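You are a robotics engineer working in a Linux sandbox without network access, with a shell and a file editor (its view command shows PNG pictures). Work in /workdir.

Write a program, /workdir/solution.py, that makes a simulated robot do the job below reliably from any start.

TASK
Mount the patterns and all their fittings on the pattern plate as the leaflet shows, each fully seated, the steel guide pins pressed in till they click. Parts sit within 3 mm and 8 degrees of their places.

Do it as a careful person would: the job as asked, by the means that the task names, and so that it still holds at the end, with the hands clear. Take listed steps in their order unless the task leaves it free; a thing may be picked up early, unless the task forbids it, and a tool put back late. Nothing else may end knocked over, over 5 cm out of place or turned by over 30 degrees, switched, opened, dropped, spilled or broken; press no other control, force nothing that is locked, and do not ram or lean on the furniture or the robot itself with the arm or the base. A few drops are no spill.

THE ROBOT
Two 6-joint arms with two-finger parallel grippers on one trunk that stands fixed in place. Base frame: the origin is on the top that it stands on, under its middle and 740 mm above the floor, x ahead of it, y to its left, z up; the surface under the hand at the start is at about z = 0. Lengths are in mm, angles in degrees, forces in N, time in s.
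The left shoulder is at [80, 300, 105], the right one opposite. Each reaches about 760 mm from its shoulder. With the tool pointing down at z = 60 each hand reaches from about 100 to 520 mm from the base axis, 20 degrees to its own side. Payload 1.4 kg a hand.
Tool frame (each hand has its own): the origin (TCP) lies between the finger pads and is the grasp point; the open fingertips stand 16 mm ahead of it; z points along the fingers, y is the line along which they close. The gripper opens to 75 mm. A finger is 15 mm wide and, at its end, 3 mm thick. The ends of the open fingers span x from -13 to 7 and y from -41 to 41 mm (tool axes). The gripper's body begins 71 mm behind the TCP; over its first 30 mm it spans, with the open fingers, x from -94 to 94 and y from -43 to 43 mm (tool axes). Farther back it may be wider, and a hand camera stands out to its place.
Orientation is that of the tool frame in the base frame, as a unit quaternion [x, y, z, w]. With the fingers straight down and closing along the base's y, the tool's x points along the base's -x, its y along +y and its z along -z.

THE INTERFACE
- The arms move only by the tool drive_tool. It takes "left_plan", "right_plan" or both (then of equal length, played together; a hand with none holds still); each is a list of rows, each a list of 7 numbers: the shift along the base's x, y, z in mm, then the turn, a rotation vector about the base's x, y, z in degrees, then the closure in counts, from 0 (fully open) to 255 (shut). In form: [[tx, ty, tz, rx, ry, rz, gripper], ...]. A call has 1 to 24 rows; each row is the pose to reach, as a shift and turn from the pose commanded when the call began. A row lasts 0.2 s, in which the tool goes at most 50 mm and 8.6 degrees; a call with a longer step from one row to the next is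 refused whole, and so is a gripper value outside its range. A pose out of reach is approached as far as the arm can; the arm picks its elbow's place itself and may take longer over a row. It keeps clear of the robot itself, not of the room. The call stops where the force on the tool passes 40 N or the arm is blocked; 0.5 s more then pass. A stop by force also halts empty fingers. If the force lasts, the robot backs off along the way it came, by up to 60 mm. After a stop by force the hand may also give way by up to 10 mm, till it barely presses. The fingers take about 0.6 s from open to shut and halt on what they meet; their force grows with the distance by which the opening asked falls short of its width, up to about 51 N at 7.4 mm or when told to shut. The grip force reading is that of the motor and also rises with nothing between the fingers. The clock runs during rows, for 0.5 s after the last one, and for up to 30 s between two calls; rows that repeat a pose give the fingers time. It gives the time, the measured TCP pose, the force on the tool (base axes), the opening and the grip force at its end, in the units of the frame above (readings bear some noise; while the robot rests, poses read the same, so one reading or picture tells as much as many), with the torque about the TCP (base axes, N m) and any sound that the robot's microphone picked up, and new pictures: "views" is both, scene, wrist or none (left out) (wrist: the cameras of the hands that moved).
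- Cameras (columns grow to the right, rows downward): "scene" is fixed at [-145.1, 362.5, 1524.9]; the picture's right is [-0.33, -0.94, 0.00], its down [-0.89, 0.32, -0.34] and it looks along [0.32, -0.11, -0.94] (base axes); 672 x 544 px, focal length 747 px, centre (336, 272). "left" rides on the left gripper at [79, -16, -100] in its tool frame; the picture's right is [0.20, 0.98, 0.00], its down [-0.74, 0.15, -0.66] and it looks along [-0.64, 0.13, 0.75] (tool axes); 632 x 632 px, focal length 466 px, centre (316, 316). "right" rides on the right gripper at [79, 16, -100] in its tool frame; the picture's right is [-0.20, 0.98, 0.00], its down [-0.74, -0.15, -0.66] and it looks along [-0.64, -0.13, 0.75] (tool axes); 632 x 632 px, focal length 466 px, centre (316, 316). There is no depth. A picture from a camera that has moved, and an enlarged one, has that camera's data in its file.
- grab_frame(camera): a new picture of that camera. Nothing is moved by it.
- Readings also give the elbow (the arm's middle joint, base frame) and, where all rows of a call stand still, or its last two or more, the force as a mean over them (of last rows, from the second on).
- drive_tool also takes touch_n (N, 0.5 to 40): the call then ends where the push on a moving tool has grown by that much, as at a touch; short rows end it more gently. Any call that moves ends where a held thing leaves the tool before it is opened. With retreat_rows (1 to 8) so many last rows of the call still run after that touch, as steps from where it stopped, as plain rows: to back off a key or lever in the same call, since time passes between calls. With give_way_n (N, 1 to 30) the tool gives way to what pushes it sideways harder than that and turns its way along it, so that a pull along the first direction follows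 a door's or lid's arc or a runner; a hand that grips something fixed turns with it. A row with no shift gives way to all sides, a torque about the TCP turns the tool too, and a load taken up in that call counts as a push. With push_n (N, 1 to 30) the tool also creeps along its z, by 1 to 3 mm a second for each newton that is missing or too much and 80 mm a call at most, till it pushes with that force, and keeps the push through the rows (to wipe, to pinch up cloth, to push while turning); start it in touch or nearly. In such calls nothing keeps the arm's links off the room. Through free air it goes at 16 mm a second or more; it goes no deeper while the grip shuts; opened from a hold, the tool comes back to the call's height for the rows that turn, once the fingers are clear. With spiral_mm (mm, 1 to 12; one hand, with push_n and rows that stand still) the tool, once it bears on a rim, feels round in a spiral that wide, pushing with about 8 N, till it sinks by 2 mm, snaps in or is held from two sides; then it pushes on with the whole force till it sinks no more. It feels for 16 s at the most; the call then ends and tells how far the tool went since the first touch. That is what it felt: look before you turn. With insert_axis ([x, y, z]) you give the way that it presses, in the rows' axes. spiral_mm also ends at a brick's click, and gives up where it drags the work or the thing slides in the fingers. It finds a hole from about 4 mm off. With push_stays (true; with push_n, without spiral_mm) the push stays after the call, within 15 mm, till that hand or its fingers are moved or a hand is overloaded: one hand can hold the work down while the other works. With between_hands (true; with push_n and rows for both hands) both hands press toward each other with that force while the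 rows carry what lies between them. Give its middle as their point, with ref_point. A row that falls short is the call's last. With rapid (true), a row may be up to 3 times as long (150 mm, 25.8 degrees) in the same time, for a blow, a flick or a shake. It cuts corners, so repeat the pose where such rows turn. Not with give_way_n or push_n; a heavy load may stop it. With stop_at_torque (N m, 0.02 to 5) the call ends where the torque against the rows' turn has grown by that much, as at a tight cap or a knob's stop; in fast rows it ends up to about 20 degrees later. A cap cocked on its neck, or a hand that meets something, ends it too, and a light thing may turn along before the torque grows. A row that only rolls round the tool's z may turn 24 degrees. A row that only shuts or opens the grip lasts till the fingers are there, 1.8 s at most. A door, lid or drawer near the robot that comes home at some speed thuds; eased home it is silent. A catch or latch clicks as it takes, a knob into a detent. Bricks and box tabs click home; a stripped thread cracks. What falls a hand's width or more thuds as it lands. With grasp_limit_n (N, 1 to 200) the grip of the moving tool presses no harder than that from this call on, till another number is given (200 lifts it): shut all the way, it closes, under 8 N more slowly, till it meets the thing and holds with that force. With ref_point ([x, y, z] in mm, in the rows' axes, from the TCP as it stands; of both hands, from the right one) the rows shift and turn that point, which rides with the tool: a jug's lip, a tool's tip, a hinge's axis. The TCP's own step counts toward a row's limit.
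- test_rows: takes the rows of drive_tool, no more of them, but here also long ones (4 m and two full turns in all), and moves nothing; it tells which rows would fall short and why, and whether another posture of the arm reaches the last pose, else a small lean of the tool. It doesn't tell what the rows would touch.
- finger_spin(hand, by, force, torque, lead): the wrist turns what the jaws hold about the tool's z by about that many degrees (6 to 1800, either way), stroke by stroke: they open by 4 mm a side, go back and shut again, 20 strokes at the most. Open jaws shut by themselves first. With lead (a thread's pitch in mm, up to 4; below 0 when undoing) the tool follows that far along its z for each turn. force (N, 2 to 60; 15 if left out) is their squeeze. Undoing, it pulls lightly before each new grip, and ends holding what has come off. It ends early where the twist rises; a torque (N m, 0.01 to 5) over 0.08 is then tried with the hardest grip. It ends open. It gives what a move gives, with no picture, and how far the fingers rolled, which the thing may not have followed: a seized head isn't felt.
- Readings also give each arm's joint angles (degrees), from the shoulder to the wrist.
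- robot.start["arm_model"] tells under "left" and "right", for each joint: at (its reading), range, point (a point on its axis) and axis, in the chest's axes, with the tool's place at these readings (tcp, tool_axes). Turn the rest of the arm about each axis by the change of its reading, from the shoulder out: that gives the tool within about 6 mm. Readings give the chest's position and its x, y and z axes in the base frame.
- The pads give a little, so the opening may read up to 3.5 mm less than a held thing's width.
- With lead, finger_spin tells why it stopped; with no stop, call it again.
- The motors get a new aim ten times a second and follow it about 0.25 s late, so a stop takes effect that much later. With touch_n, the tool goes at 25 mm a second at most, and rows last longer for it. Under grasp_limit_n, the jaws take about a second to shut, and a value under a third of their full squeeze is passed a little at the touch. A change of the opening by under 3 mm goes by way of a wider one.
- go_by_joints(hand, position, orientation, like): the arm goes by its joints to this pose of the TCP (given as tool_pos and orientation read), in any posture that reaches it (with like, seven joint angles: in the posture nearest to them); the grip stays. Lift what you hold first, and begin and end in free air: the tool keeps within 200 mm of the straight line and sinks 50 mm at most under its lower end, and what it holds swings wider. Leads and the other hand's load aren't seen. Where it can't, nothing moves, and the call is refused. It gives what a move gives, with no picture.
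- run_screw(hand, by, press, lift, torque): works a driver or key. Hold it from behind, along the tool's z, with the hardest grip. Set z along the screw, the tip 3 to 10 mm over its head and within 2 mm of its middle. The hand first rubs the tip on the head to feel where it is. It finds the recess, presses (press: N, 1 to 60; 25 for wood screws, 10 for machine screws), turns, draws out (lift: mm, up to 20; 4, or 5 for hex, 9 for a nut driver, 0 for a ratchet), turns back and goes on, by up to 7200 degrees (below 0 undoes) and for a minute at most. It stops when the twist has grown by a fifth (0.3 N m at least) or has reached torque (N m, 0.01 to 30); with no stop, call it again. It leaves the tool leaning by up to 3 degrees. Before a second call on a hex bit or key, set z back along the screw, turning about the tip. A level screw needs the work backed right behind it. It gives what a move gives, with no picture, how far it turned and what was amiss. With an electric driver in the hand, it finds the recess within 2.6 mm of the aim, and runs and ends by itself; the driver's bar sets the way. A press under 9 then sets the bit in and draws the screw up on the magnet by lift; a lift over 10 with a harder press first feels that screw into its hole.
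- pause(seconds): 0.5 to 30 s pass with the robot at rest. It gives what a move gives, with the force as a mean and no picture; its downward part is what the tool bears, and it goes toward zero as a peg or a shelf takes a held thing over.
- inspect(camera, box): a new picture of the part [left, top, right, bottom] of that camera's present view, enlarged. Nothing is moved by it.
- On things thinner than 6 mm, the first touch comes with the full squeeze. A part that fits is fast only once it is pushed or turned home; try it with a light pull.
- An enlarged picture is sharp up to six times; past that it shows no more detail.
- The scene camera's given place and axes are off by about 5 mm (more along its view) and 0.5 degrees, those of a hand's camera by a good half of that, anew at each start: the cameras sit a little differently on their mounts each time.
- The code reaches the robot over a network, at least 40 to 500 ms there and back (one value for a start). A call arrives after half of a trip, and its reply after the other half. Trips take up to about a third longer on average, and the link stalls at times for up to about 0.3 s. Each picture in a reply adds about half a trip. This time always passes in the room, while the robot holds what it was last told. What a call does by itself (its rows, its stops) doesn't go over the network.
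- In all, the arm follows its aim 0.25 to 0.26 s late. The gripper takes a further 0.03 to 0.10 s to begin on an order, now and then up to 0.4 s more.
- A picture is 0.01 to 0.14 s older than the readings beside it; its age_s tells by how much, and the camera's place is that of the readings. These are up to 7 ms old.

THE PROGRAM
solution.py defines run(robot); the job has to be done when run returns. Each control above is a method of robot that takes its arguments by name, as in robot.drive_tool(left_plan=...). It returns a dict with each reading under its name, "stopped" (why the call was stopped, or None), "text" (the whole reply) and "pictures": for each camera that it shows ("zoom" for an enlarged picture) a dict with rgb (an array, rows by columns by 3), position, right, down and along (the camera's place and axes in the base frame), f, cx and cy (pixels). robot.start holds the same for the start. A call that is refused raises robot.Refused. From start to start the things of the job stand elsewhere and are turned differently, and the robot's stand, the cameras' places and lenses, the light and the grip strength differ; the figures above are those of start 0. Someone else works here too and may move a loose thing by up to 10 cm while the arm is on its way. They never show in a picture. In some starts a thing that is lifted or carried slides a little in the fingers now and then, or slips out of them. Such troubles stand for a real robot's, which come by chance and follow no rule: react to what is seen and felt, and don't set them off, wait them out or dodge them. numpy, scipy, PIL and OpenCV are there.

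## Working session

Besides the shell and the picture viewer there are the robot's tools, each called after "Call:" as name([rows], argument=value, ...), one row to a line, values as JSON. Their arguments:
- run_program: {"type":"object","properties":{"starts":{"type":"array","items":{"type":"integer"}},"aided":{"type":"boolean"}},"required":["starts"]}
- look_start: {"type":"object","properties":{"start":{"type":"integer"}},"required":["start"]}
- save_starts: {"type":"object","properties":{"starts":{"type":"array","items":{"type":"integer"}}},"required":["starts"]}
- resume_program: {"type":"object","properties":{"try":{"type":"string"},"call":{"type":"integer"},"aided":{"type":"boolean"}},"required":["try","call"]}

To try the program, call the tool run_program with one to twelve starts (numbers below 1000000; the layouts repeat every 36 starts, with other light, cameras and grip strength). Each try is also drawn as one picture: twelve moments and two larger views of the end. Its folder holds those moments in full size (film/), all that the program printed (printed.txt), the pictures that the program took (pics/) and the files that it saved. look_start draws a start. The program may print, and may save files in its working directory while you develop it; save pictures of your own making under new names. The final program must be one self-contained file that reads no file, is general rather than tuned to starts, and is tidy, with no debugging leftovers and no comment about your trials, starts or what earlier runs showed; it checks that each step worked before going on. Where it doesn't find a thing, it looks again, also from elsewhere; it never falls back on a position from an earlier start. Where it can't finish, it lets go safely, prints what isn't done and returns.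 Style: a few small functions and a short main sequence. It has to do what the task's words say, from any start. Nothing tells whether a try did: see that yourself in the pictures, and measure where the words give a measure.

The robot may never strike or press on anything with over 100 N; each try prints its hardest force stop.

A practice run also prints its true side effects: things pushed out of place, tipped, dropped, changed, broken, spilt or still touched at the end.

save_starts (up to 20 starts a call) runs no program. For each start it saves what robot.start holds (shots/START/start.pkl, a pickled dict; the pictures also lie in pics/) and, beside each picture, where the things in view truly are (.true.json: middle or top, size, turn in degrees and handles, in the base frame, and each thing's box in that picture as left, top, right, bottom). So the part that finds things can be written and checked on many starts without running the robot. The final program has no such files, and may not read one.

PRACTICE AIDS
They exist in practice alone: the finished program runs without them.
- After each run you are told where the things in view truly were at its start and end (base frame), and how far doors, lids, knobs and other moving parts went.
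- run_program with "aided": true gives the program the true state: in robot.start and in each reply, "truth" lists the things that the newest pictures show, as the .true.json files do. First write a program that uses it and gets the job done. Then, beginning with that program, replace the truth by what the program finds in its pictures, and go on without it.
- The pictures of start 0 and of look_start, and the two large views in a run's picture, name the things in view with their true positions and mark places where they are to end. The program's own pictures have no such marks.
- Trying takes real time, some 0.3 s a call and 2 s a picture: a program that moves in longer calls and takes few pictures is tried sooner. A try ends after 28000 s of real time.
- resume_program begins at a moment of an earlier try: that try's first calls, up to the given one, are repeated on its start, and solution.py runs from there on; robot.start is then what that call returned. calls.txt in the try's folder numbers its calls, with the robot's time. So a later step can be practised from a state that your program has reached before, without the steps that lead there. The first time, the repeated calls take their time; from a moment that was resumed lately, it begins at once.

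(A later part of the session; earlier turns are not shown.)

```bash
cd /workdir; cat src/i_handle.py src/j_main.py
```

```text
# ---------------------------------------------------------------- handling

SLIDES = twist([(x, 0, z, 0, turn, 0) for x, z, turn in product((0, -7, 7), (0, 7, -6), (0, -14, 14))])
FEELERS = [(0, 0), (1.2, 0), (-1.2, 0), (0, 0), (2.5, 0), (-2.5, 0), (0, 1.2), (0, -1.2), (3.8, 0), (-3.8, 0)]  # along and across the hand


def hover(bench, arm, poses):
    """Go to the first of some poses that the arm can reach with room to spare."""
    room, load = bench.room(arm, arm.held), arm.held and apply(arm.hold, arm.held.shape.probes)
    q = arm.joints(np.array(poses), 1)
    q[[fold(setting) > SAFE_FOLD and not arm.may_fold(setting[None], 0.5) for setting in q]] = np.nan
    worth = sum(2 * room.admits(arm, q, arm.opening, margin, load) for margin in (3, 10)) + ~np.isnan(q[:, 0]) + (q[:, 2] > 38)
    if not worth.any():
        raise Failure("it is out of reach")
    bench.travel(arm, q[worth.argmax()], room)


def approach(bench, thing, move):
    """Bring the open hand over a thing, and measure where the tool has to go to take it."""
    arm, planned, low = move.arm, thing.pose, hover_height(thing)
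    grasp = grasps(thing.kind).tools[move.grasp]
    arm.opening = WIDE_OPEN
    for heights in ((low + 50, low + 25, low), (low,)):
        hover(bench, arm, [above(thing.pose @ grasp, height) for height in heights])
        view = bench.look(arm)
        observe(bench, view, thing)
        if thing not in bench.things or norm(thing.corners - apply(planned, thing.shape.corners), axis=1).max() > 14:
            raise Failure("it is not where it was")
    found = best_fit(view, thing, along_sight(view, thing, (0, 4, 8, -4)), (5, 5, 5, 0.5, 0.5, 4), 12, others=bench.things)
    print("    take", untwist(inv(pose(thing.middle)) @ found.move @ pose(thing.middle)), round(found.share, 2), gap(planned, thing.pose))  #DBG
    if found.share < 0.4:
        bench.forget(thing, thing.middle)
        raise Failure("it can't be made out")
    return found.move @ thing.pose @ grasp


def take(bench, thing, move):
    arm, options, low = move.arm, grasps(thing.kind), hover_height(thing)
    T = approach(bench, thing, move)
    arm.opening = options.openings[move.grasp]
    arm.glide(above(T, low - 25))
    arm.settle(above(T, low - 25), 3)
    arm.glide(above(T, 10))
    arm.settle(T, 1.3)
    arm.taken = arm.hold = inv(arm.tool()) @ T @ inv(options.holds[move.grasp])
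    arm.grip(0)
    print("    grip", arm.width, options.widths[move.grasp], gap(T, arm.tool()), arm.reply[arm.name + "_wrist_force"])  #DBG
    if abs(arm.width - options.widths[move.grasp] + 1) > 3.5:
        let_go(arm, options.openings[move.grasp], low)
        raise Failure("the fingers missed it")
    arm.held, arm.proof, thing.floor = thing, 0, -10
    arm.glide(above(T, 15), above(T, low))
    sight_held(bench, bench.look(arm))


def let_go(arm, opening, height):
    T, arm.held = arm.tool(), None
    arm.grip(min(opening, WIDE_OPEN))
    arm.glide(above(T, 15), above(T, height))


def sight_held(bench, view):
    """Measure how the thing lies in the hand; it may have slid since it was taken."""
    arm, thing = view.arm, view.arm.held
    axes, thing.pose = arm.tool() @ pose(PAD), arm.tool() @ arm.taken
    found = best_fit(view, thing, along_sight(view, thing, (0, 3, -3)), (2, 1.5, 2, 1.5, 4, 2), 12, axes, bench.things)
    print("    held", untwist(inv(axes) @ found.move @ axes), found.count, found.misses)  #DBG
    if found.misses > 5 + found.count / 6:
        slid = best_fit(view, thing, axes @ SLIDES @ inv(axes), (4, 2, 4, 2, 8, 4), 16, axes, bench.things)
        print("   slid?", bench.robot.n, untwist(inv(axes) @ slid.move @ axes), found.count, found.misses, slid.count, slid.misses)  #DBG
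        if slid.share > max(found.share + 0.15, 0.7) and slid.count > found.count + 6:
            found, arm.taken, arm.proof = slid, inv(arm.tool()) @ slid.move @ thing.pose, 0
    if found.share > 0.55 and found.count > 0.7 * arm.proof:
        arm.hold, arm.proof = inv(arm.tool()) @ found.move @ thing.pose, max(found.count, arm.proof)
    thing.pose = arm.tool() @ arm.hold
    return found.misses < 15 + 2 * found.count


def sight_assembly(bench, view, point):
    """The move from where the plate and its parts are thought to be to where this view has them, if it does."""
    axes = pose(point)
    found = fit(view, bench.mounted, (8, 8, 5, 1, 1, 1.5), 20, axes, bench.things)
    print("    plate", untwist(inv(axes) @ found.move @ axes), round(found.share, 2), found.count, np.sqrt(np.diag(found.spread)))  #DBG
    return found.move if found.share > 0.4 else None


def sight_mounted(bench, view, shift, thing, sigma, reach):
    """Fit a thing on the plate in a view that has the plate moved by shift; its move is told without that shift."""
    others = [replace(t, pose=shift @ t.pose) if t in bench.mounted else t for t in bench.things if t is not thing]
    seen = replace(thing, pose=shift @ thing.pose, floor=thing.floor + (shift @ thing.pose - thing.pose)[Z, 3])
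    found = fit(view, [seen], sigma, reach, others=others)
    return replace(found, move=inv(shift) @ found.move @ shift)


def line_up(bench, arm, target, holder):
    """Look, and work out the tool pose at which the held thing is at its target."""
    view = bench.look(arm)
    if not sight_held(bench, view):
        raise Failure("it can't be made out in the hand")
    shift = sight_assembly(bench, view, target[:3, 3])
    if shift is None:
        raise Failure("the plate can't be made out")
    if holder is not bench.plate:
        found = sight_mounted(bench, view, shift, holder, (0.7, 0.7, 0.3, 0.2, 0.2, 0.5), 5)
        print("    holder", gap(holder.pose, found.move @ holder.pose), round(found.share, 2), found.count)  #DBG
        target = found.move @ target if found.share > 0.5 else target
    return shift @ target @ inv(arm.hold)


def entry_height(bench, thing, target):
    """How high over its target a thing must be to stand clear of its neighbours."""
    if thing.shape.peg:
        return thing.shape.peg
    return -Room([solid for t in bench.mounted for solid in t.solids]).headroom(apply(target, thing.shape.probes), 3, 0)


def press_home(arm, T, point):
    """Push a guide pin ever harder, and tell whether it clicked."""
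    for force in (6, 9, 12, 15, 18, 22, 26):
        arm.creep(arm.pressing(T, point, force), 4, 4, 4)
        clicked = any(sound in str(arm.reply.get("heard")) for sound in ("snap", "click"))
        print("   press", force, gap(T, arm.tool()), arm.reply[arm.name + "_wrist_force"], arm.reply.get("heard"))  #DBG
        if clicked or (force > 10 and gap(T, arm.tool())[Z] > 5):
            break
    arm.creep(arm.pressing(T, point, 2), 6, 4, 4)
    return clicked


def insert(bench, move, holder):
    """Lower the held thing into its seat, feeling round for it if it meets the rim."""
    arm, thing, target = move.arm, move.arm.held, move.target
    depth, entry = thing.shape.peg or PLATE_TOP - RECESS_FLOOR, entry_height(bench, thing, target)
    thing.floor = target[Z, 3] + depth + 1.5
    hover(bench, arm, [above(target @ inv(arm.hold), entry + extra, entry + 6) for extra in (30, 45, 65, 18)])
    T = line_up(bench, arm, target, holder)
    arm.glide(lifted(T, entry + 6))
    for ahead, aside in FEELERS:
        arm.settle(lifted(T, entry + 6), 4)
        T = line_up(bench, arm, target, holder)
        T = pose(rot(Z, yaw_of(T)) @ (ahead, aside, 0)) @ T
        arm.settle(lifted(T, entry + 2.5), 0.8, 2)
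        e0 = gap(T, arm.tool())  #DBG
        arm.creep(lifted(T, depth - 4), 12 + (entry - depth) / 3, 8 + int((entry - depth) / 3), 8)
        e1 = gap(T, arm.tool())  #DBG
        arm.creep(arm.pressing(T, target[:3, 3], 2), 4, 4, 6)
        print("   peck", bench.robot.n, round(entry), (ahead, aside), e0[:3], e1[:3], gap(T, arm.tool()), arm.reply[arm.name + "_wrist_force"])  #DBG
        proud = gap(T, arm.tool())[Z]
        if (proud < 8.5 and press_home(arm, T, target[:3, 3])) if thing.kind == "guide pin" else proud < 3.2:
            return
        arm.creep(lifted(T, entry + 3), 6, 2, 6)
    raise Failure("it does not go into its seat")


def close_views(bench, arm, thing, count=3):
    """Views of a thing from places that show it well."""
    room = bench.room(arm)
    stops = viewpoints(arm, room, [thing.middle], 170, 300, 3000)
    stops = stops[np.argsort(norm(stops - arm.q, axis=1))[:40]]
    worth = [showing(arm.blank_view(q), thing, bench.things) for q in stops]
    yield from views_from(bench, arm, room, stops[np.argsort(worth)[::-1][:count]])


def seated(bench, thing, views):
    """Whether a thing is in its seat: so if one of the views shows it there, or if none can tell."""
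    doubts = 0
    for view in views:
        shift = sight_assembly(bench, view, thing.middle)
        if shift is not None:
            found = sight_mounted(bench, view, shift, thing, (3, 3, 3, 2, 2, 2), 16)
            off = apply(found.move, thing.corners) - thing.corners
            print("   check", bench.robot.n, thing.kind, untwist(inv(pose(thing.middle)) @ found.move @ pose(thing.middle)), off[:, Z].max().round(1), found.count, found.misses)  #DBG
            if found.count > 7 and found.share > 0.5 and off[:, Z].max() < 2.5 and norm(off.mean(0)[:2]) < 3.5:
                return True
            doubts += found.count + found.misses > 7
    return not doubts


def mount(bench, move, holder):
    arm, thing = move.arm, move.arm.held
    insert(bench, move, holder)
    arm.creep(arm.pressing(arm.tool(), move.target[:3, 3], 1), 2, 0, 4)
    thing.pose = move.target
    let_go(arm, grasps(thing.kind).widths[move.grasp] + SPARE, hover_height(thing))
    arm.grip(WIDE_OPEN)
    if not seated(bench, thing, chain([bench.look(arm)], close_views(bench, arm, thing))):
        bench.forget(thing, thing.middle)
        raise Failure("it does not sit in its seat")
    bench.mounted.append(thing)


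def set_down(bench, arm, target):
    """Stand the held thing on the table."""
    thing = arm.held
    thing.floor = -10
    hover(bench, arm, [above(target @ inv(arm.hold), height) for height in (HOVER, 60, 80, 30)])
    sight_held(bench, bench.look(arm))
    T = target @ inv(arm.hold)
    arm.glide(above(T, 12))
    arm.settle(above(T, 12), 3)
    for height in (0, -4, -8, -12):
        arm.creep(lifted(T, height), 8)
        print("      down", height, gap(T, arm.tool()), arm.reply[arm.name + "_wrist_force"])  #DBG
        if gap(T, arm.tool())[Z] > height + 2.5:
            break
    arm.creep(lifted(arm.tool(), -1), 2, 0, 4)
    thing.pose = target
    let_go(arm, arm.width + SPARE, hover_height(thing))


# -------------------------------------------------------------------- task

PIN_HOLDERS = [("core print", ("flange pattern", "wheel pattern", "lever pattern")), ("sprue pin", ("sprue base",)),
               ("riser pin", ("runner bar",)), ("guide pin", ("bush",))]


def seats(bench):
    """The leaflet's steps in their order: a kind of part, what takes it, and its pose there."""
    for kind, x, y, turn in RECESSES:
        yield kind, bench.plate, bench.plate.pose @ flat(x, y, RECESS_FLOOR, turn)
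    for kind, holders in PIN_HOLDERS:
        for holder in [thing for thing in bench.mounted if thing.kind in holders]:
            x, z, _ = holder.shape.hole
            yield kind, holder, holder.pose @ flat(x, 0, z - SHAPES[kind].peg)


def filled(bench, kind, goal):
    return any(thing.kind == kind and norm(gap(thing.pose, goal)[:3]) < 10 for thing in bench.mounted)


def put_aside(bench, arm):
    """Set the held thing down on a free part of the table, upright if the hand can."""
    thing, room = arm.held, bench.room(arm, arm.held)
    targets = waypoints(bench, thing, arm.tool(), [arm], [arm], 400)
    turned = pose(R=rot(Z, RANDOM.uniform(-60, 60, len(targets))) @ (arm.tool() @ arm.hold)[:3, :3])
    turned[:, :3, 3] = targets[:, :3, 3] * (1, 1, 0) - apply(turned, thing.shape.corners).min(1) * (0, 0, 1)
    targets = np.vstack([targets, turned])
    low, high = (arm.joints(above(targets @ inv(arm.hold), height), 6) for height in (6, HOVER))
    free = room.admits(arm, low + 0 * high, arm.width + SPARE, 8, rise=0)
    if not free.any():
        raise Failure("there is no place to set it down")
    set_down(bench, arm, targets[free.argmax()])


def free_hands(bench):
    """Get both hands empty and clear of everything."""
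    for arm in bench.arms:
        if arm.held and arm.width < 6:
            bench.forget(arm.held, arm.tool()[:3, 3])
            arm.held = None
        if not arm.held and arm.opening < arm.width + 6:
            arm.grip(min(arm.width + SPARE, WIDE_OPEN))
        if arm.held or arm.tool()[Z, 3] < 100:
            arm.withdraw()
        if arm.held:
            put_aside(bench, arm)


def choose(bench, kind, goal):
    """The nearest loose part of this kind that a hand can take, and its next move."""
    while bench.last_seen:
        search(bench, *bench.last_seen.popitem())
    if not any(thing.kind == kind for thing in bench.loose()):
        search(bench, kind)
    things = sorted((thing for thing in bench.loose() if thing.kind == kind), key=lambda t: norm(t.middle - goal[:3, 3]))
    for thing in things:
        move = plan(bench, thing, goal)
        if move.cost < np.inf:
            return thing, move
    for thing in things:
        bench.forget(thing, thing.middle)
    raise Failure("no hand can take it" if things else "it is nowhere to be seen")


def fit_part(bench, kind, holder, goal):
    """Bring a part of this kind to its seat, by way of the table if need be."""
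    troubles = Counter()
    for _ in range(16):
        try:
            free_hands(bench)
            thing, move = choose(bench, kind, goal)
            G = grasps(kind); print(f"  {kind} {thing.middle.round()} up {thing.pose[Z, Z]:.1f} {move.arm.name} c{move.cost:.1f} w{G.widths[move.grasp]} tilt {np.degrees(np.arcsin(-(move.target @ G.holds[move.grasp])[Z, X])):.0f} pad {apply(G.holds[move.grasp], [PAD])[0].round()} final {move.final} {move.target[:2, 3].round()} call {bench.robot.n}")  #DBG
            take(bench, thing, move)
            if move.final:
                return mount(bench, move, holder)
            set_down(bench, move.arm, move.target)
        except Failure as failure:
            print("FAILURE", bench.robot.n, kind, failure)  #DBG
            troubles[str(failure)] += 1
            if max(troubles.values()) > 4:
                break
    print(f"A {kind} could not be mounted: {'; '.join(troubles) or 'it stayed out of reach'}.")


def inspect_work(bench):
    """Look at all mounted parts once more; those that have left their seats count as missing."""
    parts = [thing for thing in bench.mounted if thing.kind in WANTED]
    for arm in bench.arms:
        own = [t for t in parts if norm(t.middle - arm.foot[:3, 3]) < norm(t.middle - bench.other(arm).foot[:3, 3])]
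        views = list(sweep(bench, arm, np.array([t.middle for t in own]), 2, 4)) if own else []
        for thing in own:
            clear = [view for view in views if showing(view, thing, bench.things) > 0.3]
            if not seated(bench, thing, chain(clear, close_views(bench, arm, thing))):
                print("UNSEATED", bench.robot.n, thing.kind, thing.middle)  #DBG
                bench.mounted.remove(thing)
                bench.forget(thing, thing.middle)


def finish(bench):
    """Leave both hands empty and clear of the work."""
    for _ in range(4):
        try:
            free_hands(bench)
            for arm in bench.arms:
                bench.park(arm)
            return
        except Failure as failure:
            print(f"The hands are not yet clear: {failure}.")


def run(robot):
    bench = Bench(robot)
    survey(bench)
    for _ in range(2):
        for kind, holder, goal in seats(bench):
            if not filled(bench, kind, goal):
                fit_part(bench, kind, holder, goal)
        finish(bench)
        inspect_work(bench)
        lacking = WANTED - Counter(thing.kind for thing in bench.mounted)
        if not lacking:
            break
    finish(bench)
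    print("Not mounted: " + ", ".join(lacking.elements()) if lacking else "All parts are mounted.")
```

```bash
cd /workdir; cat src/f_survey.py src/g_find.py
```

```text
# ---------------------------------------------------- calibration and survey

ARM_DOUBT = np.array([8, 8, 4, 1, 1, 2, 0.01, 3, 3, 3, 3, 3, 2.5, 2.5, 4, 0.4, 0.4, 0.4])
UNSEEN = [slab(box(290, 0, 900, 1900), 100)]


@dataclass
class Sighting:
    arm: Arm
    q: np.ndarray
    local: np.ndarray  # the plate's pose in the camera's frame
    weight: np.ndarray


def adjust(arms, plate, sightings):
    """Find the arms' errors and the plate's place that explain all sightings best."""
    q, weights = np.array([s.q for s in sightings]), np.array([s.weight for s in sightings])
    measured, doubt = inv([s.local for s in sightings]), np.r_[ARM_DOUBT, ARM_DOUBT, 30, 30, 10]

    def misfit(x):
        cameras = np.zeros((len(q), 4, 4))
        for k, arm in enumerate(arms):
            own = [s.arm is arm for s in sightings]
            cameras[own] = arm.camera(q[own], x[18 * k:18 * k + 18])
        errors = untwist(measured @ inv(cameras) @ plate.pose @ flat(*x[36:38], 0, x[38]))
        return np.r_[(weights @ errors[..., None]).ravel(), x / doubt]

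    start = np.r_[arms[0].errors, arms[1].errors, 0, 0, 0]
    x = least_squares(misfit, start, x_scale=doubt, loss="soft_l1", f_scale=2.5, max_nfev=12).x
    arms[0].errors, arms[1].errors = x[:18], x[18:36]
    plate.pose = plate.pose @ flat(*x[36:38], 0, x[38])


class Bench:
    """The robot and all that is known of what stands before it."""

    def __init__(self, robot):
        self.robot = robot
        self.arms = [Arm(robot, "left"), Arm(robot, "right")]
        self.plate, self.things, self.mounted, self.sightings, self.unseen = None, [], [], [], UNSEEN
        self.last_seen, first = {}, self.overview(robot.start)
        self.table, self.leaflet = find_table(first), find_leaflet(first)

    def overview(self, reply=None):
        picture = (reply or self.robot.grab_frame(camera="scene"))["pictures"]["scene"]
        return View(picture, camera_pose(picture))

    def walls(self):
        """Walls and other furniture may begin a little beyond the table's far edge and ends."""
        (_, right), (back, left) = self.table
        return [slab(box(x, y, length, width), 2000) for x, y, length, width in
                ((back + 190, 0, 400, 3000), (300, max(left + 100, 430) + 500, 2000, 1000), (300, min(right - 100, -430) - 500, 2000, 1000))]

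    def missing(self):
        return WANTED - Counter(thing.kind for thing in self.things)

    def loose(self):
        return [thing for thing in self.things if thing.kind in WANTED and thing not in self.mounted]

    def forget(self, thing, point):
        """Strike a thing from the list; it is to be sought round the point."""
        self.things.remove(thing)
        self.last_seen[thing.kind] = point * (1, 1, 0)

    def level(self, point):
        """The height of what lies under a point; None where no part can be."""
        low, high = self.table
        if (point[:2] < low - 40).any() or (point[:2] > high + 40).any() or min(norm(point[:2] - a.foot[:2, 3]) for a in self.arms) < 50:
            return None
        boards = [thing for thing in self.things if thing.kind in ("plate", "rack")]
        return PLATE_TOP * any((abs(apply(inv(t.pose), [point])[0]) < t.shape.corners.max(0))[:2].all() for t in boards)

    def other(self, arm):
        return self.arms[arm is self.arms[0]]

    def room(self, arm=None, without=None):
        """All that an arm must keep clear of, the other arm at its rest included."""
        standing = [solid for thing in self.things if thing is not without for solid in thing.solids]
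        idle = self.other(arm).solids(self.other(arm).rest) if arm else []
        return Room(MAST + FEET + self.walls() + self.leaflet.solids + self.unseen + standing + idle)

    def travel(self, arm, goal, room=None):
        """Bring an arm to a joint setting, with the other one out of its way."""
        if goal is not arm.rest:
            self.park(self.other(arm))
        load = arm.held and apply(arm.hold, arm.held.shape.probes)
        arm.follow(find_route(arm, room or self.room(arm, arm.held), goal, load))

    def park(self, arm):
        if abs(arm.rest - arm.q).max() > 8:
            self.travel(arm, arm.rest)

    def choose_rest(self, arm, swings):
        """Let the arm rest folded up, swung outward by the first of these angles for which there is room."""
        options = FOLDED + np.outer(swings, (arm.side, 0, 0, 0, 0, 0))
        arm.rest = options[np.append(Room(self.walls()).admits(arm, options[:-1], WIDE_OPEN, 25), True).argmax()]

    def look(self, arm):
        idle = self.other(arm)
        return arm.look(MAST + FEET + idle.solids(idle.q))


def viewpoints(arm, room, targets, near, far, count=8000):
    """Joint settings in free air from which the hand's camera looks at one of the targets."""
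    distance, heading, dip, roll, aside = RANDOM.uniform((near, 0, 35, 0, -12), (far, 360, 88, 360, 12), (count, 5)).T
    sight = pose(RANDOM.choice(targets, count), rot(Z, heading) @ rot(Y, 90 + dip) @ rot(Z, roll))
    cameras = sight @ pose(np.outer(distance, (0, 0, -1)), rot(Y, aside) @ rot(X, -16))
    q = arm.joints(cameras @ inv(arm.mount @ twist(arm.errors[12:])))
    q = q[(abs(q[:, 0]) < 120) & (q[:, 1] > -40) & (q[:, 2] > 38) & (q[:, 3] > -20) & (abs(q[:, 4]) < 70) & (fold(q) < SAFE_FOLD)]
    return q[room.admits(arm, q, WIDE_OPEN, 25)]


def sees(arm, q, points, border_px=20):
    """For each joint setting and point, the distance at which the open hand's camera sees it; else infinity."""
    blank = arm.blank_view(arm.q)
    mask = cv2.erode(blank.open, np.ones((2 * border_px, 2 * border_px)), borderValue=0)
    cameras = arm.camera(q)
    local = apply(inv(cameras), points)
    distance = norm(local, axis=-1)
    steep = cameras[:, None, Z, 3] - points[:, Z] > 0.42 * distance
    return np.where((read(mask, blank.pixels(local)) > 0) & (local[..., Z] > 60) & steep, distance, np.inf)


def tour(start, stops):
    """The stops in an order that keeps the moves short."""
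    stops = list(stops)
    while stops:
        start = stops.pop(int(np.argmin([norm((stop - start) * (2, 1, 1, 1, 1, 1)) for stop in stops])))
        yield start


def sight_plate(view, plate, swing):
    """Fit the plate in a view whose camera may be turned by up to swing degrees from where it is thought."""
    turns = grid(*[(-swing, swing, swing / 8)] * 2, (-swing, swing, swing / 3))
    poses = view.camera @ twist(np.c_[0 * turns, turns]) @ inv(view.camera) @ plate.pose
    rough = Thing("plate", poses[recess_match(view, poses).argmax()])
    found = fit(view, [rough], (20, 20, 20, 4, 4, 4), 16, rough.pose)
    if found.share < 0.6 or found.count < 150:
        return None
    local = inv(view.camera) @ found.move @ rough.pose
    unsteady = untwist(inv(local) @ twist(np.diag([0.25] * 3 + [0.05] * 3)) @ local)
    return Sighting(view.arm, view.q, local, np.linalg.cholesky(inv(4 * found.spread + unsteady.T @ unsteady)).T)


def views_from(bench, arm, room, stops):
    """A view from each of the stops that the arm can get to."""
    for q in stops:
        try:
            bench.travel(arm, q, room)
        except Failure:
            continue
        yield bench.look(arm)


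def calibrate(bench, arm, count=10):
    """Look at the plate from many postures, and learn from that where the arm truly is."""
    room, done, views = bench.room(arm), [], []
    edge = apply(bench.plate.pose, RECESS_EDGE[::10])
    stops = viewpoints(arm, room, edge, 200, 520, 24000)
    distance = sees(arm, stops, edge, 40)
    worth = (350 / np.maximum(distance, 350)).mean(1)
    stops = stops[np.argsort(-worth)[:len(stops) // 3]]
    chosen = [stops[0]]
    while len(chosen) < count:
        chosen.append(stops[norm((stops[:, None] - chosen) * (1.5, 1.5, 1, 1, 0.7, 0.5), axis=2).min(1).argmax()])
    for view in views_from(bench, arm, room, tour(chosen[0], chosen)):
        views.append(view)
        seen = sight_plate(view, bench.plate, 11 if len(done) < 4 else 5)
        if seen:
            done.append(seen)
            adjust(bench.arms, bench.plate, bench.sightings + done)
    bench.sightings += done
    for view in views:
        view.camera = arm.camera(view.q)
    return views


def sweep(bench, arm, places, times, limit=12):
    """Views that show each of the places several times, from different sides."""
    room = bench.room(arm)
    stops = viewpoints(arm, room, places, 260, 520, 12000)
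    eyes = arm.camera(stops)[:, :3, 3]
    worth = np.clip((700 - sees(arm, stops, places, 12)) / 250, 0, 1)
    wanted, chosen = np.full(len(places), float(times)), []
    while len(chosen) < limit:
        gain = np.minimum(worth, wanted) @ wanted ** 2
        best = gain.argmax()
        if gain[best] < 0.015 * len(places):
            break
        chosen.append(stops[best])
        wanted = np.maximum(wanted - worth[best], 0)
        worth *= np.clip(norm(eyes - eyes[best], axis=1) / 120, 0, 1)[:, None] ** 0.3
    return views_from(bench, arm, room, tour(arm.q, chosen))


def territory(bench, arm):
    """Places on the table that this arm is to search."""
    low, high = bench.table
    places = np.insert(grid((low[X] + 20, high[X] - 60, 30), (low[Y] + 40, high[Y] - 40, 30)), 2, 20, 1)
    own, other = (norm(places[:, :2] - a.foot[:2, 3], axis=1) for a in (arm, bench.other(arm)))
    return places[(own > 70) & (own < 740) & (own < other + 60)]


# ------------------------------------------------------- finding the parts

BEARINGS = RING[::2, :2]
RESTING = (12, 12, 2, 1.5, 1.5, 12)  # how far a guess at a resting thing may be off


def patches(view):
    """The outline of each patch that stands out from the table, with the colours that a part there may have."""
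    r, g, b = np.moveaxis(np.log(view.rgb + 8), -1, 0)
    red, gold = r - g, g - b
    table = ((view.open > 0) & (abs(red + gold - 0.5) < 0.3) & (abs(red - gold) < 0.2))[::4, ::4]
    red0, gold0, light0 = (np.median(np.append(a[::4, ::4][table], usual)) for a, usual in ((red, 0.22), (gold, 0.22), (r, 5)))
    grey = (red + gold < (red0 + gold0) / 2) & (red + gold > -0.5) & (red > -0.3)
    masks = [(red - red0 > 0.25, ["red"]), ((gold - gold0 > 0.25) & (abs(red - red0) < 0.3), ["yellow"]),
             ((red < -0.3) & (gold > 0), ["green"]), ((red + gold < -0.5) & (gold < 0), ["blue"]),
             (grey, ["black", "steel"]), (grey & (r < light0 - 0.5), ["black"])]
    inner = cv2.erode(view.open, np.ones((5, 5)), borderValue=0)
    for mask, colours in masks:
        mask = cv2.morphologyEx(mask.astype(np.uint8) & view.open, cv2.MORPH_OPEN, np.ones((3, 3)))
        for contour in cv2.findContours(mask, cv2.RETR_EXTERNAL, cv2.CHAIN_APPROX_NONE)[0]:
            outline = contour[:, 0].astype(float)
            if len(outline) > 12 and read(inner, outline).mean() > 0.85:
                yield outline, colours


def match_outline(view, outline, points, stance, level, turns):
    """The resting pose in which the points cover the outline best, and by how many mm they miss it."""
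    reach = (outline @ BEARINGS.T).max(0) + 0.5
    anchor = apply(stance, points).mean(0)
    uv = np.tile(outline.mean(0), (len(turns), 1))
    for _ in range(3):
        places = view.ground(uv, level + anchor[Z])
        poses = pose(places, rot(Z, turns)) @ pose(-anchor) @ stance
        miss = reach - (view.project(apply(poses, points)) @ BEARINGS.T).max(1)
        uv += 2 * miss @ BEARINGS / len(BEARINGS)
    miss = np.sqrt((miss ** 2).mean(1)) * view.local(places)[:, Z] / view.focal
    return poses[miss.argmin()], miss.min()


def guesses(bench, view, outline, kinds):
    """Things that would look like the outline, the likeliest first."""
    found = []
    for kind in kinds:
        shape = SHAPES[kind]
        for lying, stance in enumerate(shape.stances):
            turns = np.arange(0, 360 if lying else shape.symmetry or 1, 6)
            cap = shape.corners[shape.corners[:, Z] > 2 * shape.centre[Z] - 1]
            for points in [shape.corners] + [cap] * (shape.colour == "steel" and not lying):
                for level in (0, PLATE_TOP):
                    sunk = shape.peg * (level > 0 and not lying)
                    T, miss = match_outline(view, outline, points, stance, level - sunk, turns)
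                    thing = Thing(kind, T, level if sunk else -10)
                    if miss < (9 if lying and shape.colour == "steel" else 5) and bench.level(thing.middle) == level:
                        found.append((miss, thing))
    return [thing for _, thing in sorted(found, key=lambda entry: entry[0])[:3]]


def showing(view, thing, others):
    """How much of a thing a view shows."""
    if view.local(thing.middle)[Z] < 60:
        return 0
    uv = view.project(thing.corners)
    return read(view.open, uv).mean() > 0.4 and (read(unhidden(view, thing, others), uv) == 2).mean()


def confirm(thing, views, others=(), reach=10):
    """Slide and turn a resting thing to where the nearest views show it, and score how well they agree."""
    nearest = sorted(views, key=lambda view: norm(view.local(thing.middle)))
    fits = [fit(view, [thing], RESTING, reach, others=others) for view in islice((v for v in nearest if showing(v, thing, others) > 0.7), 4)]
    thing.score = sum(found.share for found in fits) / (len(fits) + 0.25)
    fits = [found for found in fits if found.share > 0.5]
    if fits:
        axes, free = pose(thing.middle), [X, Y, 5]
        weights = np.array([inv(found.spread + np.eye(6))[free][:, free] for found in fits])
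        moves = np.array([untwist(inv(axes) @ found.move @ axes)[free] for found in fits])
        x, y, turn = np.linalg.solve(weights.sum(0), np.einsum("nij,nj->i", weights, moves))
        thing.pose = axes @ flat(x, y, 0, turn) @ inv(axes) @ thing.pose
    return thing


def overlap(a, b):
    """Whether the centre of one thing lies within the other."""
    return any(outside(t.corners[hull(t.corners[:, :2])], other.middle[None])[0] < 2 for t, other in ((a, b), (b, a)))


def identify(bench, views):
    """Add the parts that the views show and that are not yet known."""
    found, parts = [], [t for t in bench.things if t.kind not in ("plate", "rack")]
    for view in views:
        known = parts + [t for t in found if t.score > 0.7]
        taken = view.paint(np.zeros_like(view.open), bench.leaflet.solids + [s for t in known for s in t.solids], 1, 4)
        for outline, colours in patches(view):
            if read(taken, outline).mean() < 0.6:
                options = guesses(bench, view, outline, [kind for kind in WANTED if SHAPES[kind].colour in colours])
                found += [confirm(thing, views, known) for thing in options]
    for thing in sorted(found, key=lambda t: -t.score):
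        if thing.score > (0.45 if thing.kind in bench.missing() else 0.65) and not any(overlap(thing, t) for t in parts):
            parts.append(thing)
            bench.things.append(thing)
            if len(views) < 20: print("    new", thing.kind, thing.middle, round(thing.score, 2), round(thing.pose[Z, Z], 1))  #DBG


def observe(bench, view, wanted=None):
    """Bring the loose parts up to date with a close view."""
    for thing in bench.loose():
        if thing is not view.arm.held and norm(view.local(thing.middle)) < 350 and showing(view, thing, bench.things) > 0.7:
            seen = confirm(replace(thing), [view], [t for t in bench.things if t is not thing], 16)
            if seen.score > 0.4:
                thing.pose = seen.pose
            elif thing is wanted or sum(t.kind == thing.kind for t in bench.things) > WANTED[thing.kind]:
                print("    gone", thing.kind, thing.middle, round(seen.score, 2))  #DBG
                bench.forget(thing, thing.middle)
    identify(bench, [view])


def search(bench, kind, near=None):
    """Look for a part that is missing: round the place where it was, or else all over the table."""
    bench.unseen = UNSEEN
    arms = sorted(bench.arms, key=lambda arm: near is not None and norm(near - arm.foot[:3, 3]))
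    for radius, arm in product((np.inf,) if near is None else (130, 260), arms):
        places = territory(bench, arm)
        places = places if near is None else places[norm(places - near, axis=1) < radius]
        if len(places) and kind in bench.missing():
            identify(bench, list(sweep(bench, arm, places, 2)))
    bench.unseen = []


def locate_plate(bench):
    """Find the plate with the fixed camera, swinging the arms aside where they hide it."""
    plates = [find_plate(bench.overview(bench.robot.start))]
    for swings in ((70, 35, 0), (0,), (105, 50), (35, 0)):
        for arm in bench.arms:
            bench.choose_rest(arm, swings)
            bench.park(arm)
        plates.append(find_plate(bench.overview()))
        if max(plate.score for plate in plates) > 0.22:
            break
    for arm in bench.arms:
        bench.choose_rest(arm, (70, 35, 0))
    return max(plates, key=lambda plate: plate.score)


def survey(bench):
    """Learn where the arms truly are, and where everything stands."""
    for arm in bench.arms:
        arm.follow(arm.q + (TUCKED - arm.q) * (0, 0.5, 0.5, 0.5, 0, 0))
    bench.plate = plate = locate_plate(bench)
    leaflet, views = inv(plate.pose) @ bench.leaflet.pose, []
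    for arm in bench.arms:
        views += calibrate(bench, arm)
        bench.leaflet.pose = plate.pose @ leaflet
        views += sweep(bench, arm, territory(bench, arm), 2)
    for view in views:
        view.camera = view.arm.camera(view.q)
    bench.mounted = [plate] + [Thing("bush", plate.pose @ flat(x, y, PLATE_TOP), PLATE_TOP) for x, y in BUSHES]
    bench.things = bench.mounted + find_rack(bench, views)
    identify(bench, views[::-1])
    bench.unseen = []
    for kind in bench.missing():
        search(bench, kind)


def find_rack(bench, views):
    """The rack, as the brightest patch of wood in a map put together from the views."""
    places = np.stack(np.broadcast_arrays(np.arange(-150, 900, 4)[:, None], np.arange(-950, 950, 4), RACK_TOP), -1)
    total, count = np.zeros((2, *places.shape[:2]))
    for view in views:
        r, g, b = np.moveaxis(np.log(view.rgb + 8), -1, 0)
        wood = (view.open > 0) & (r - b > 0.2) & (r - g < 0.4) & (g - b < 0.7)
        if wood.any():
            uv, local = view.project(places), view.local(places)
            weight = read(wood.astype(np.uint8), uv) * (local[..., Z] > 60) / norm(local, axis=2) ** 2
            total += weight * (read(g, uv) - np.percentile(g[wood], 35) > 0.25)
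            count += weight
    bright = cv2.morphologyEx((total > 0.6 * count + 1e-7).astype(np.uint8), cv2.MORPH_OPEN, np.ones((7, 7)))
    options = []
    for contour in cv2.findContours(bright, cv2.RETR_EXTERNAL, cv2.CHAIN_APPROX_NONE)[0]:
        (x, y), size, turn = cv2.minAreaRect(places[contour[:, 0, 1], contour[:, 0, 0], :2].astype(np.float32))
        options.append((norm(np.sort(size) - (122, 253)), flat(x, y, 0, turn + 90 * (size[0] < size[1]))))
    return [Thing("rack", T, score=miss) for miss, T in sorted(options, key=lambda option: option[0])[:1] if miss < 80]
```

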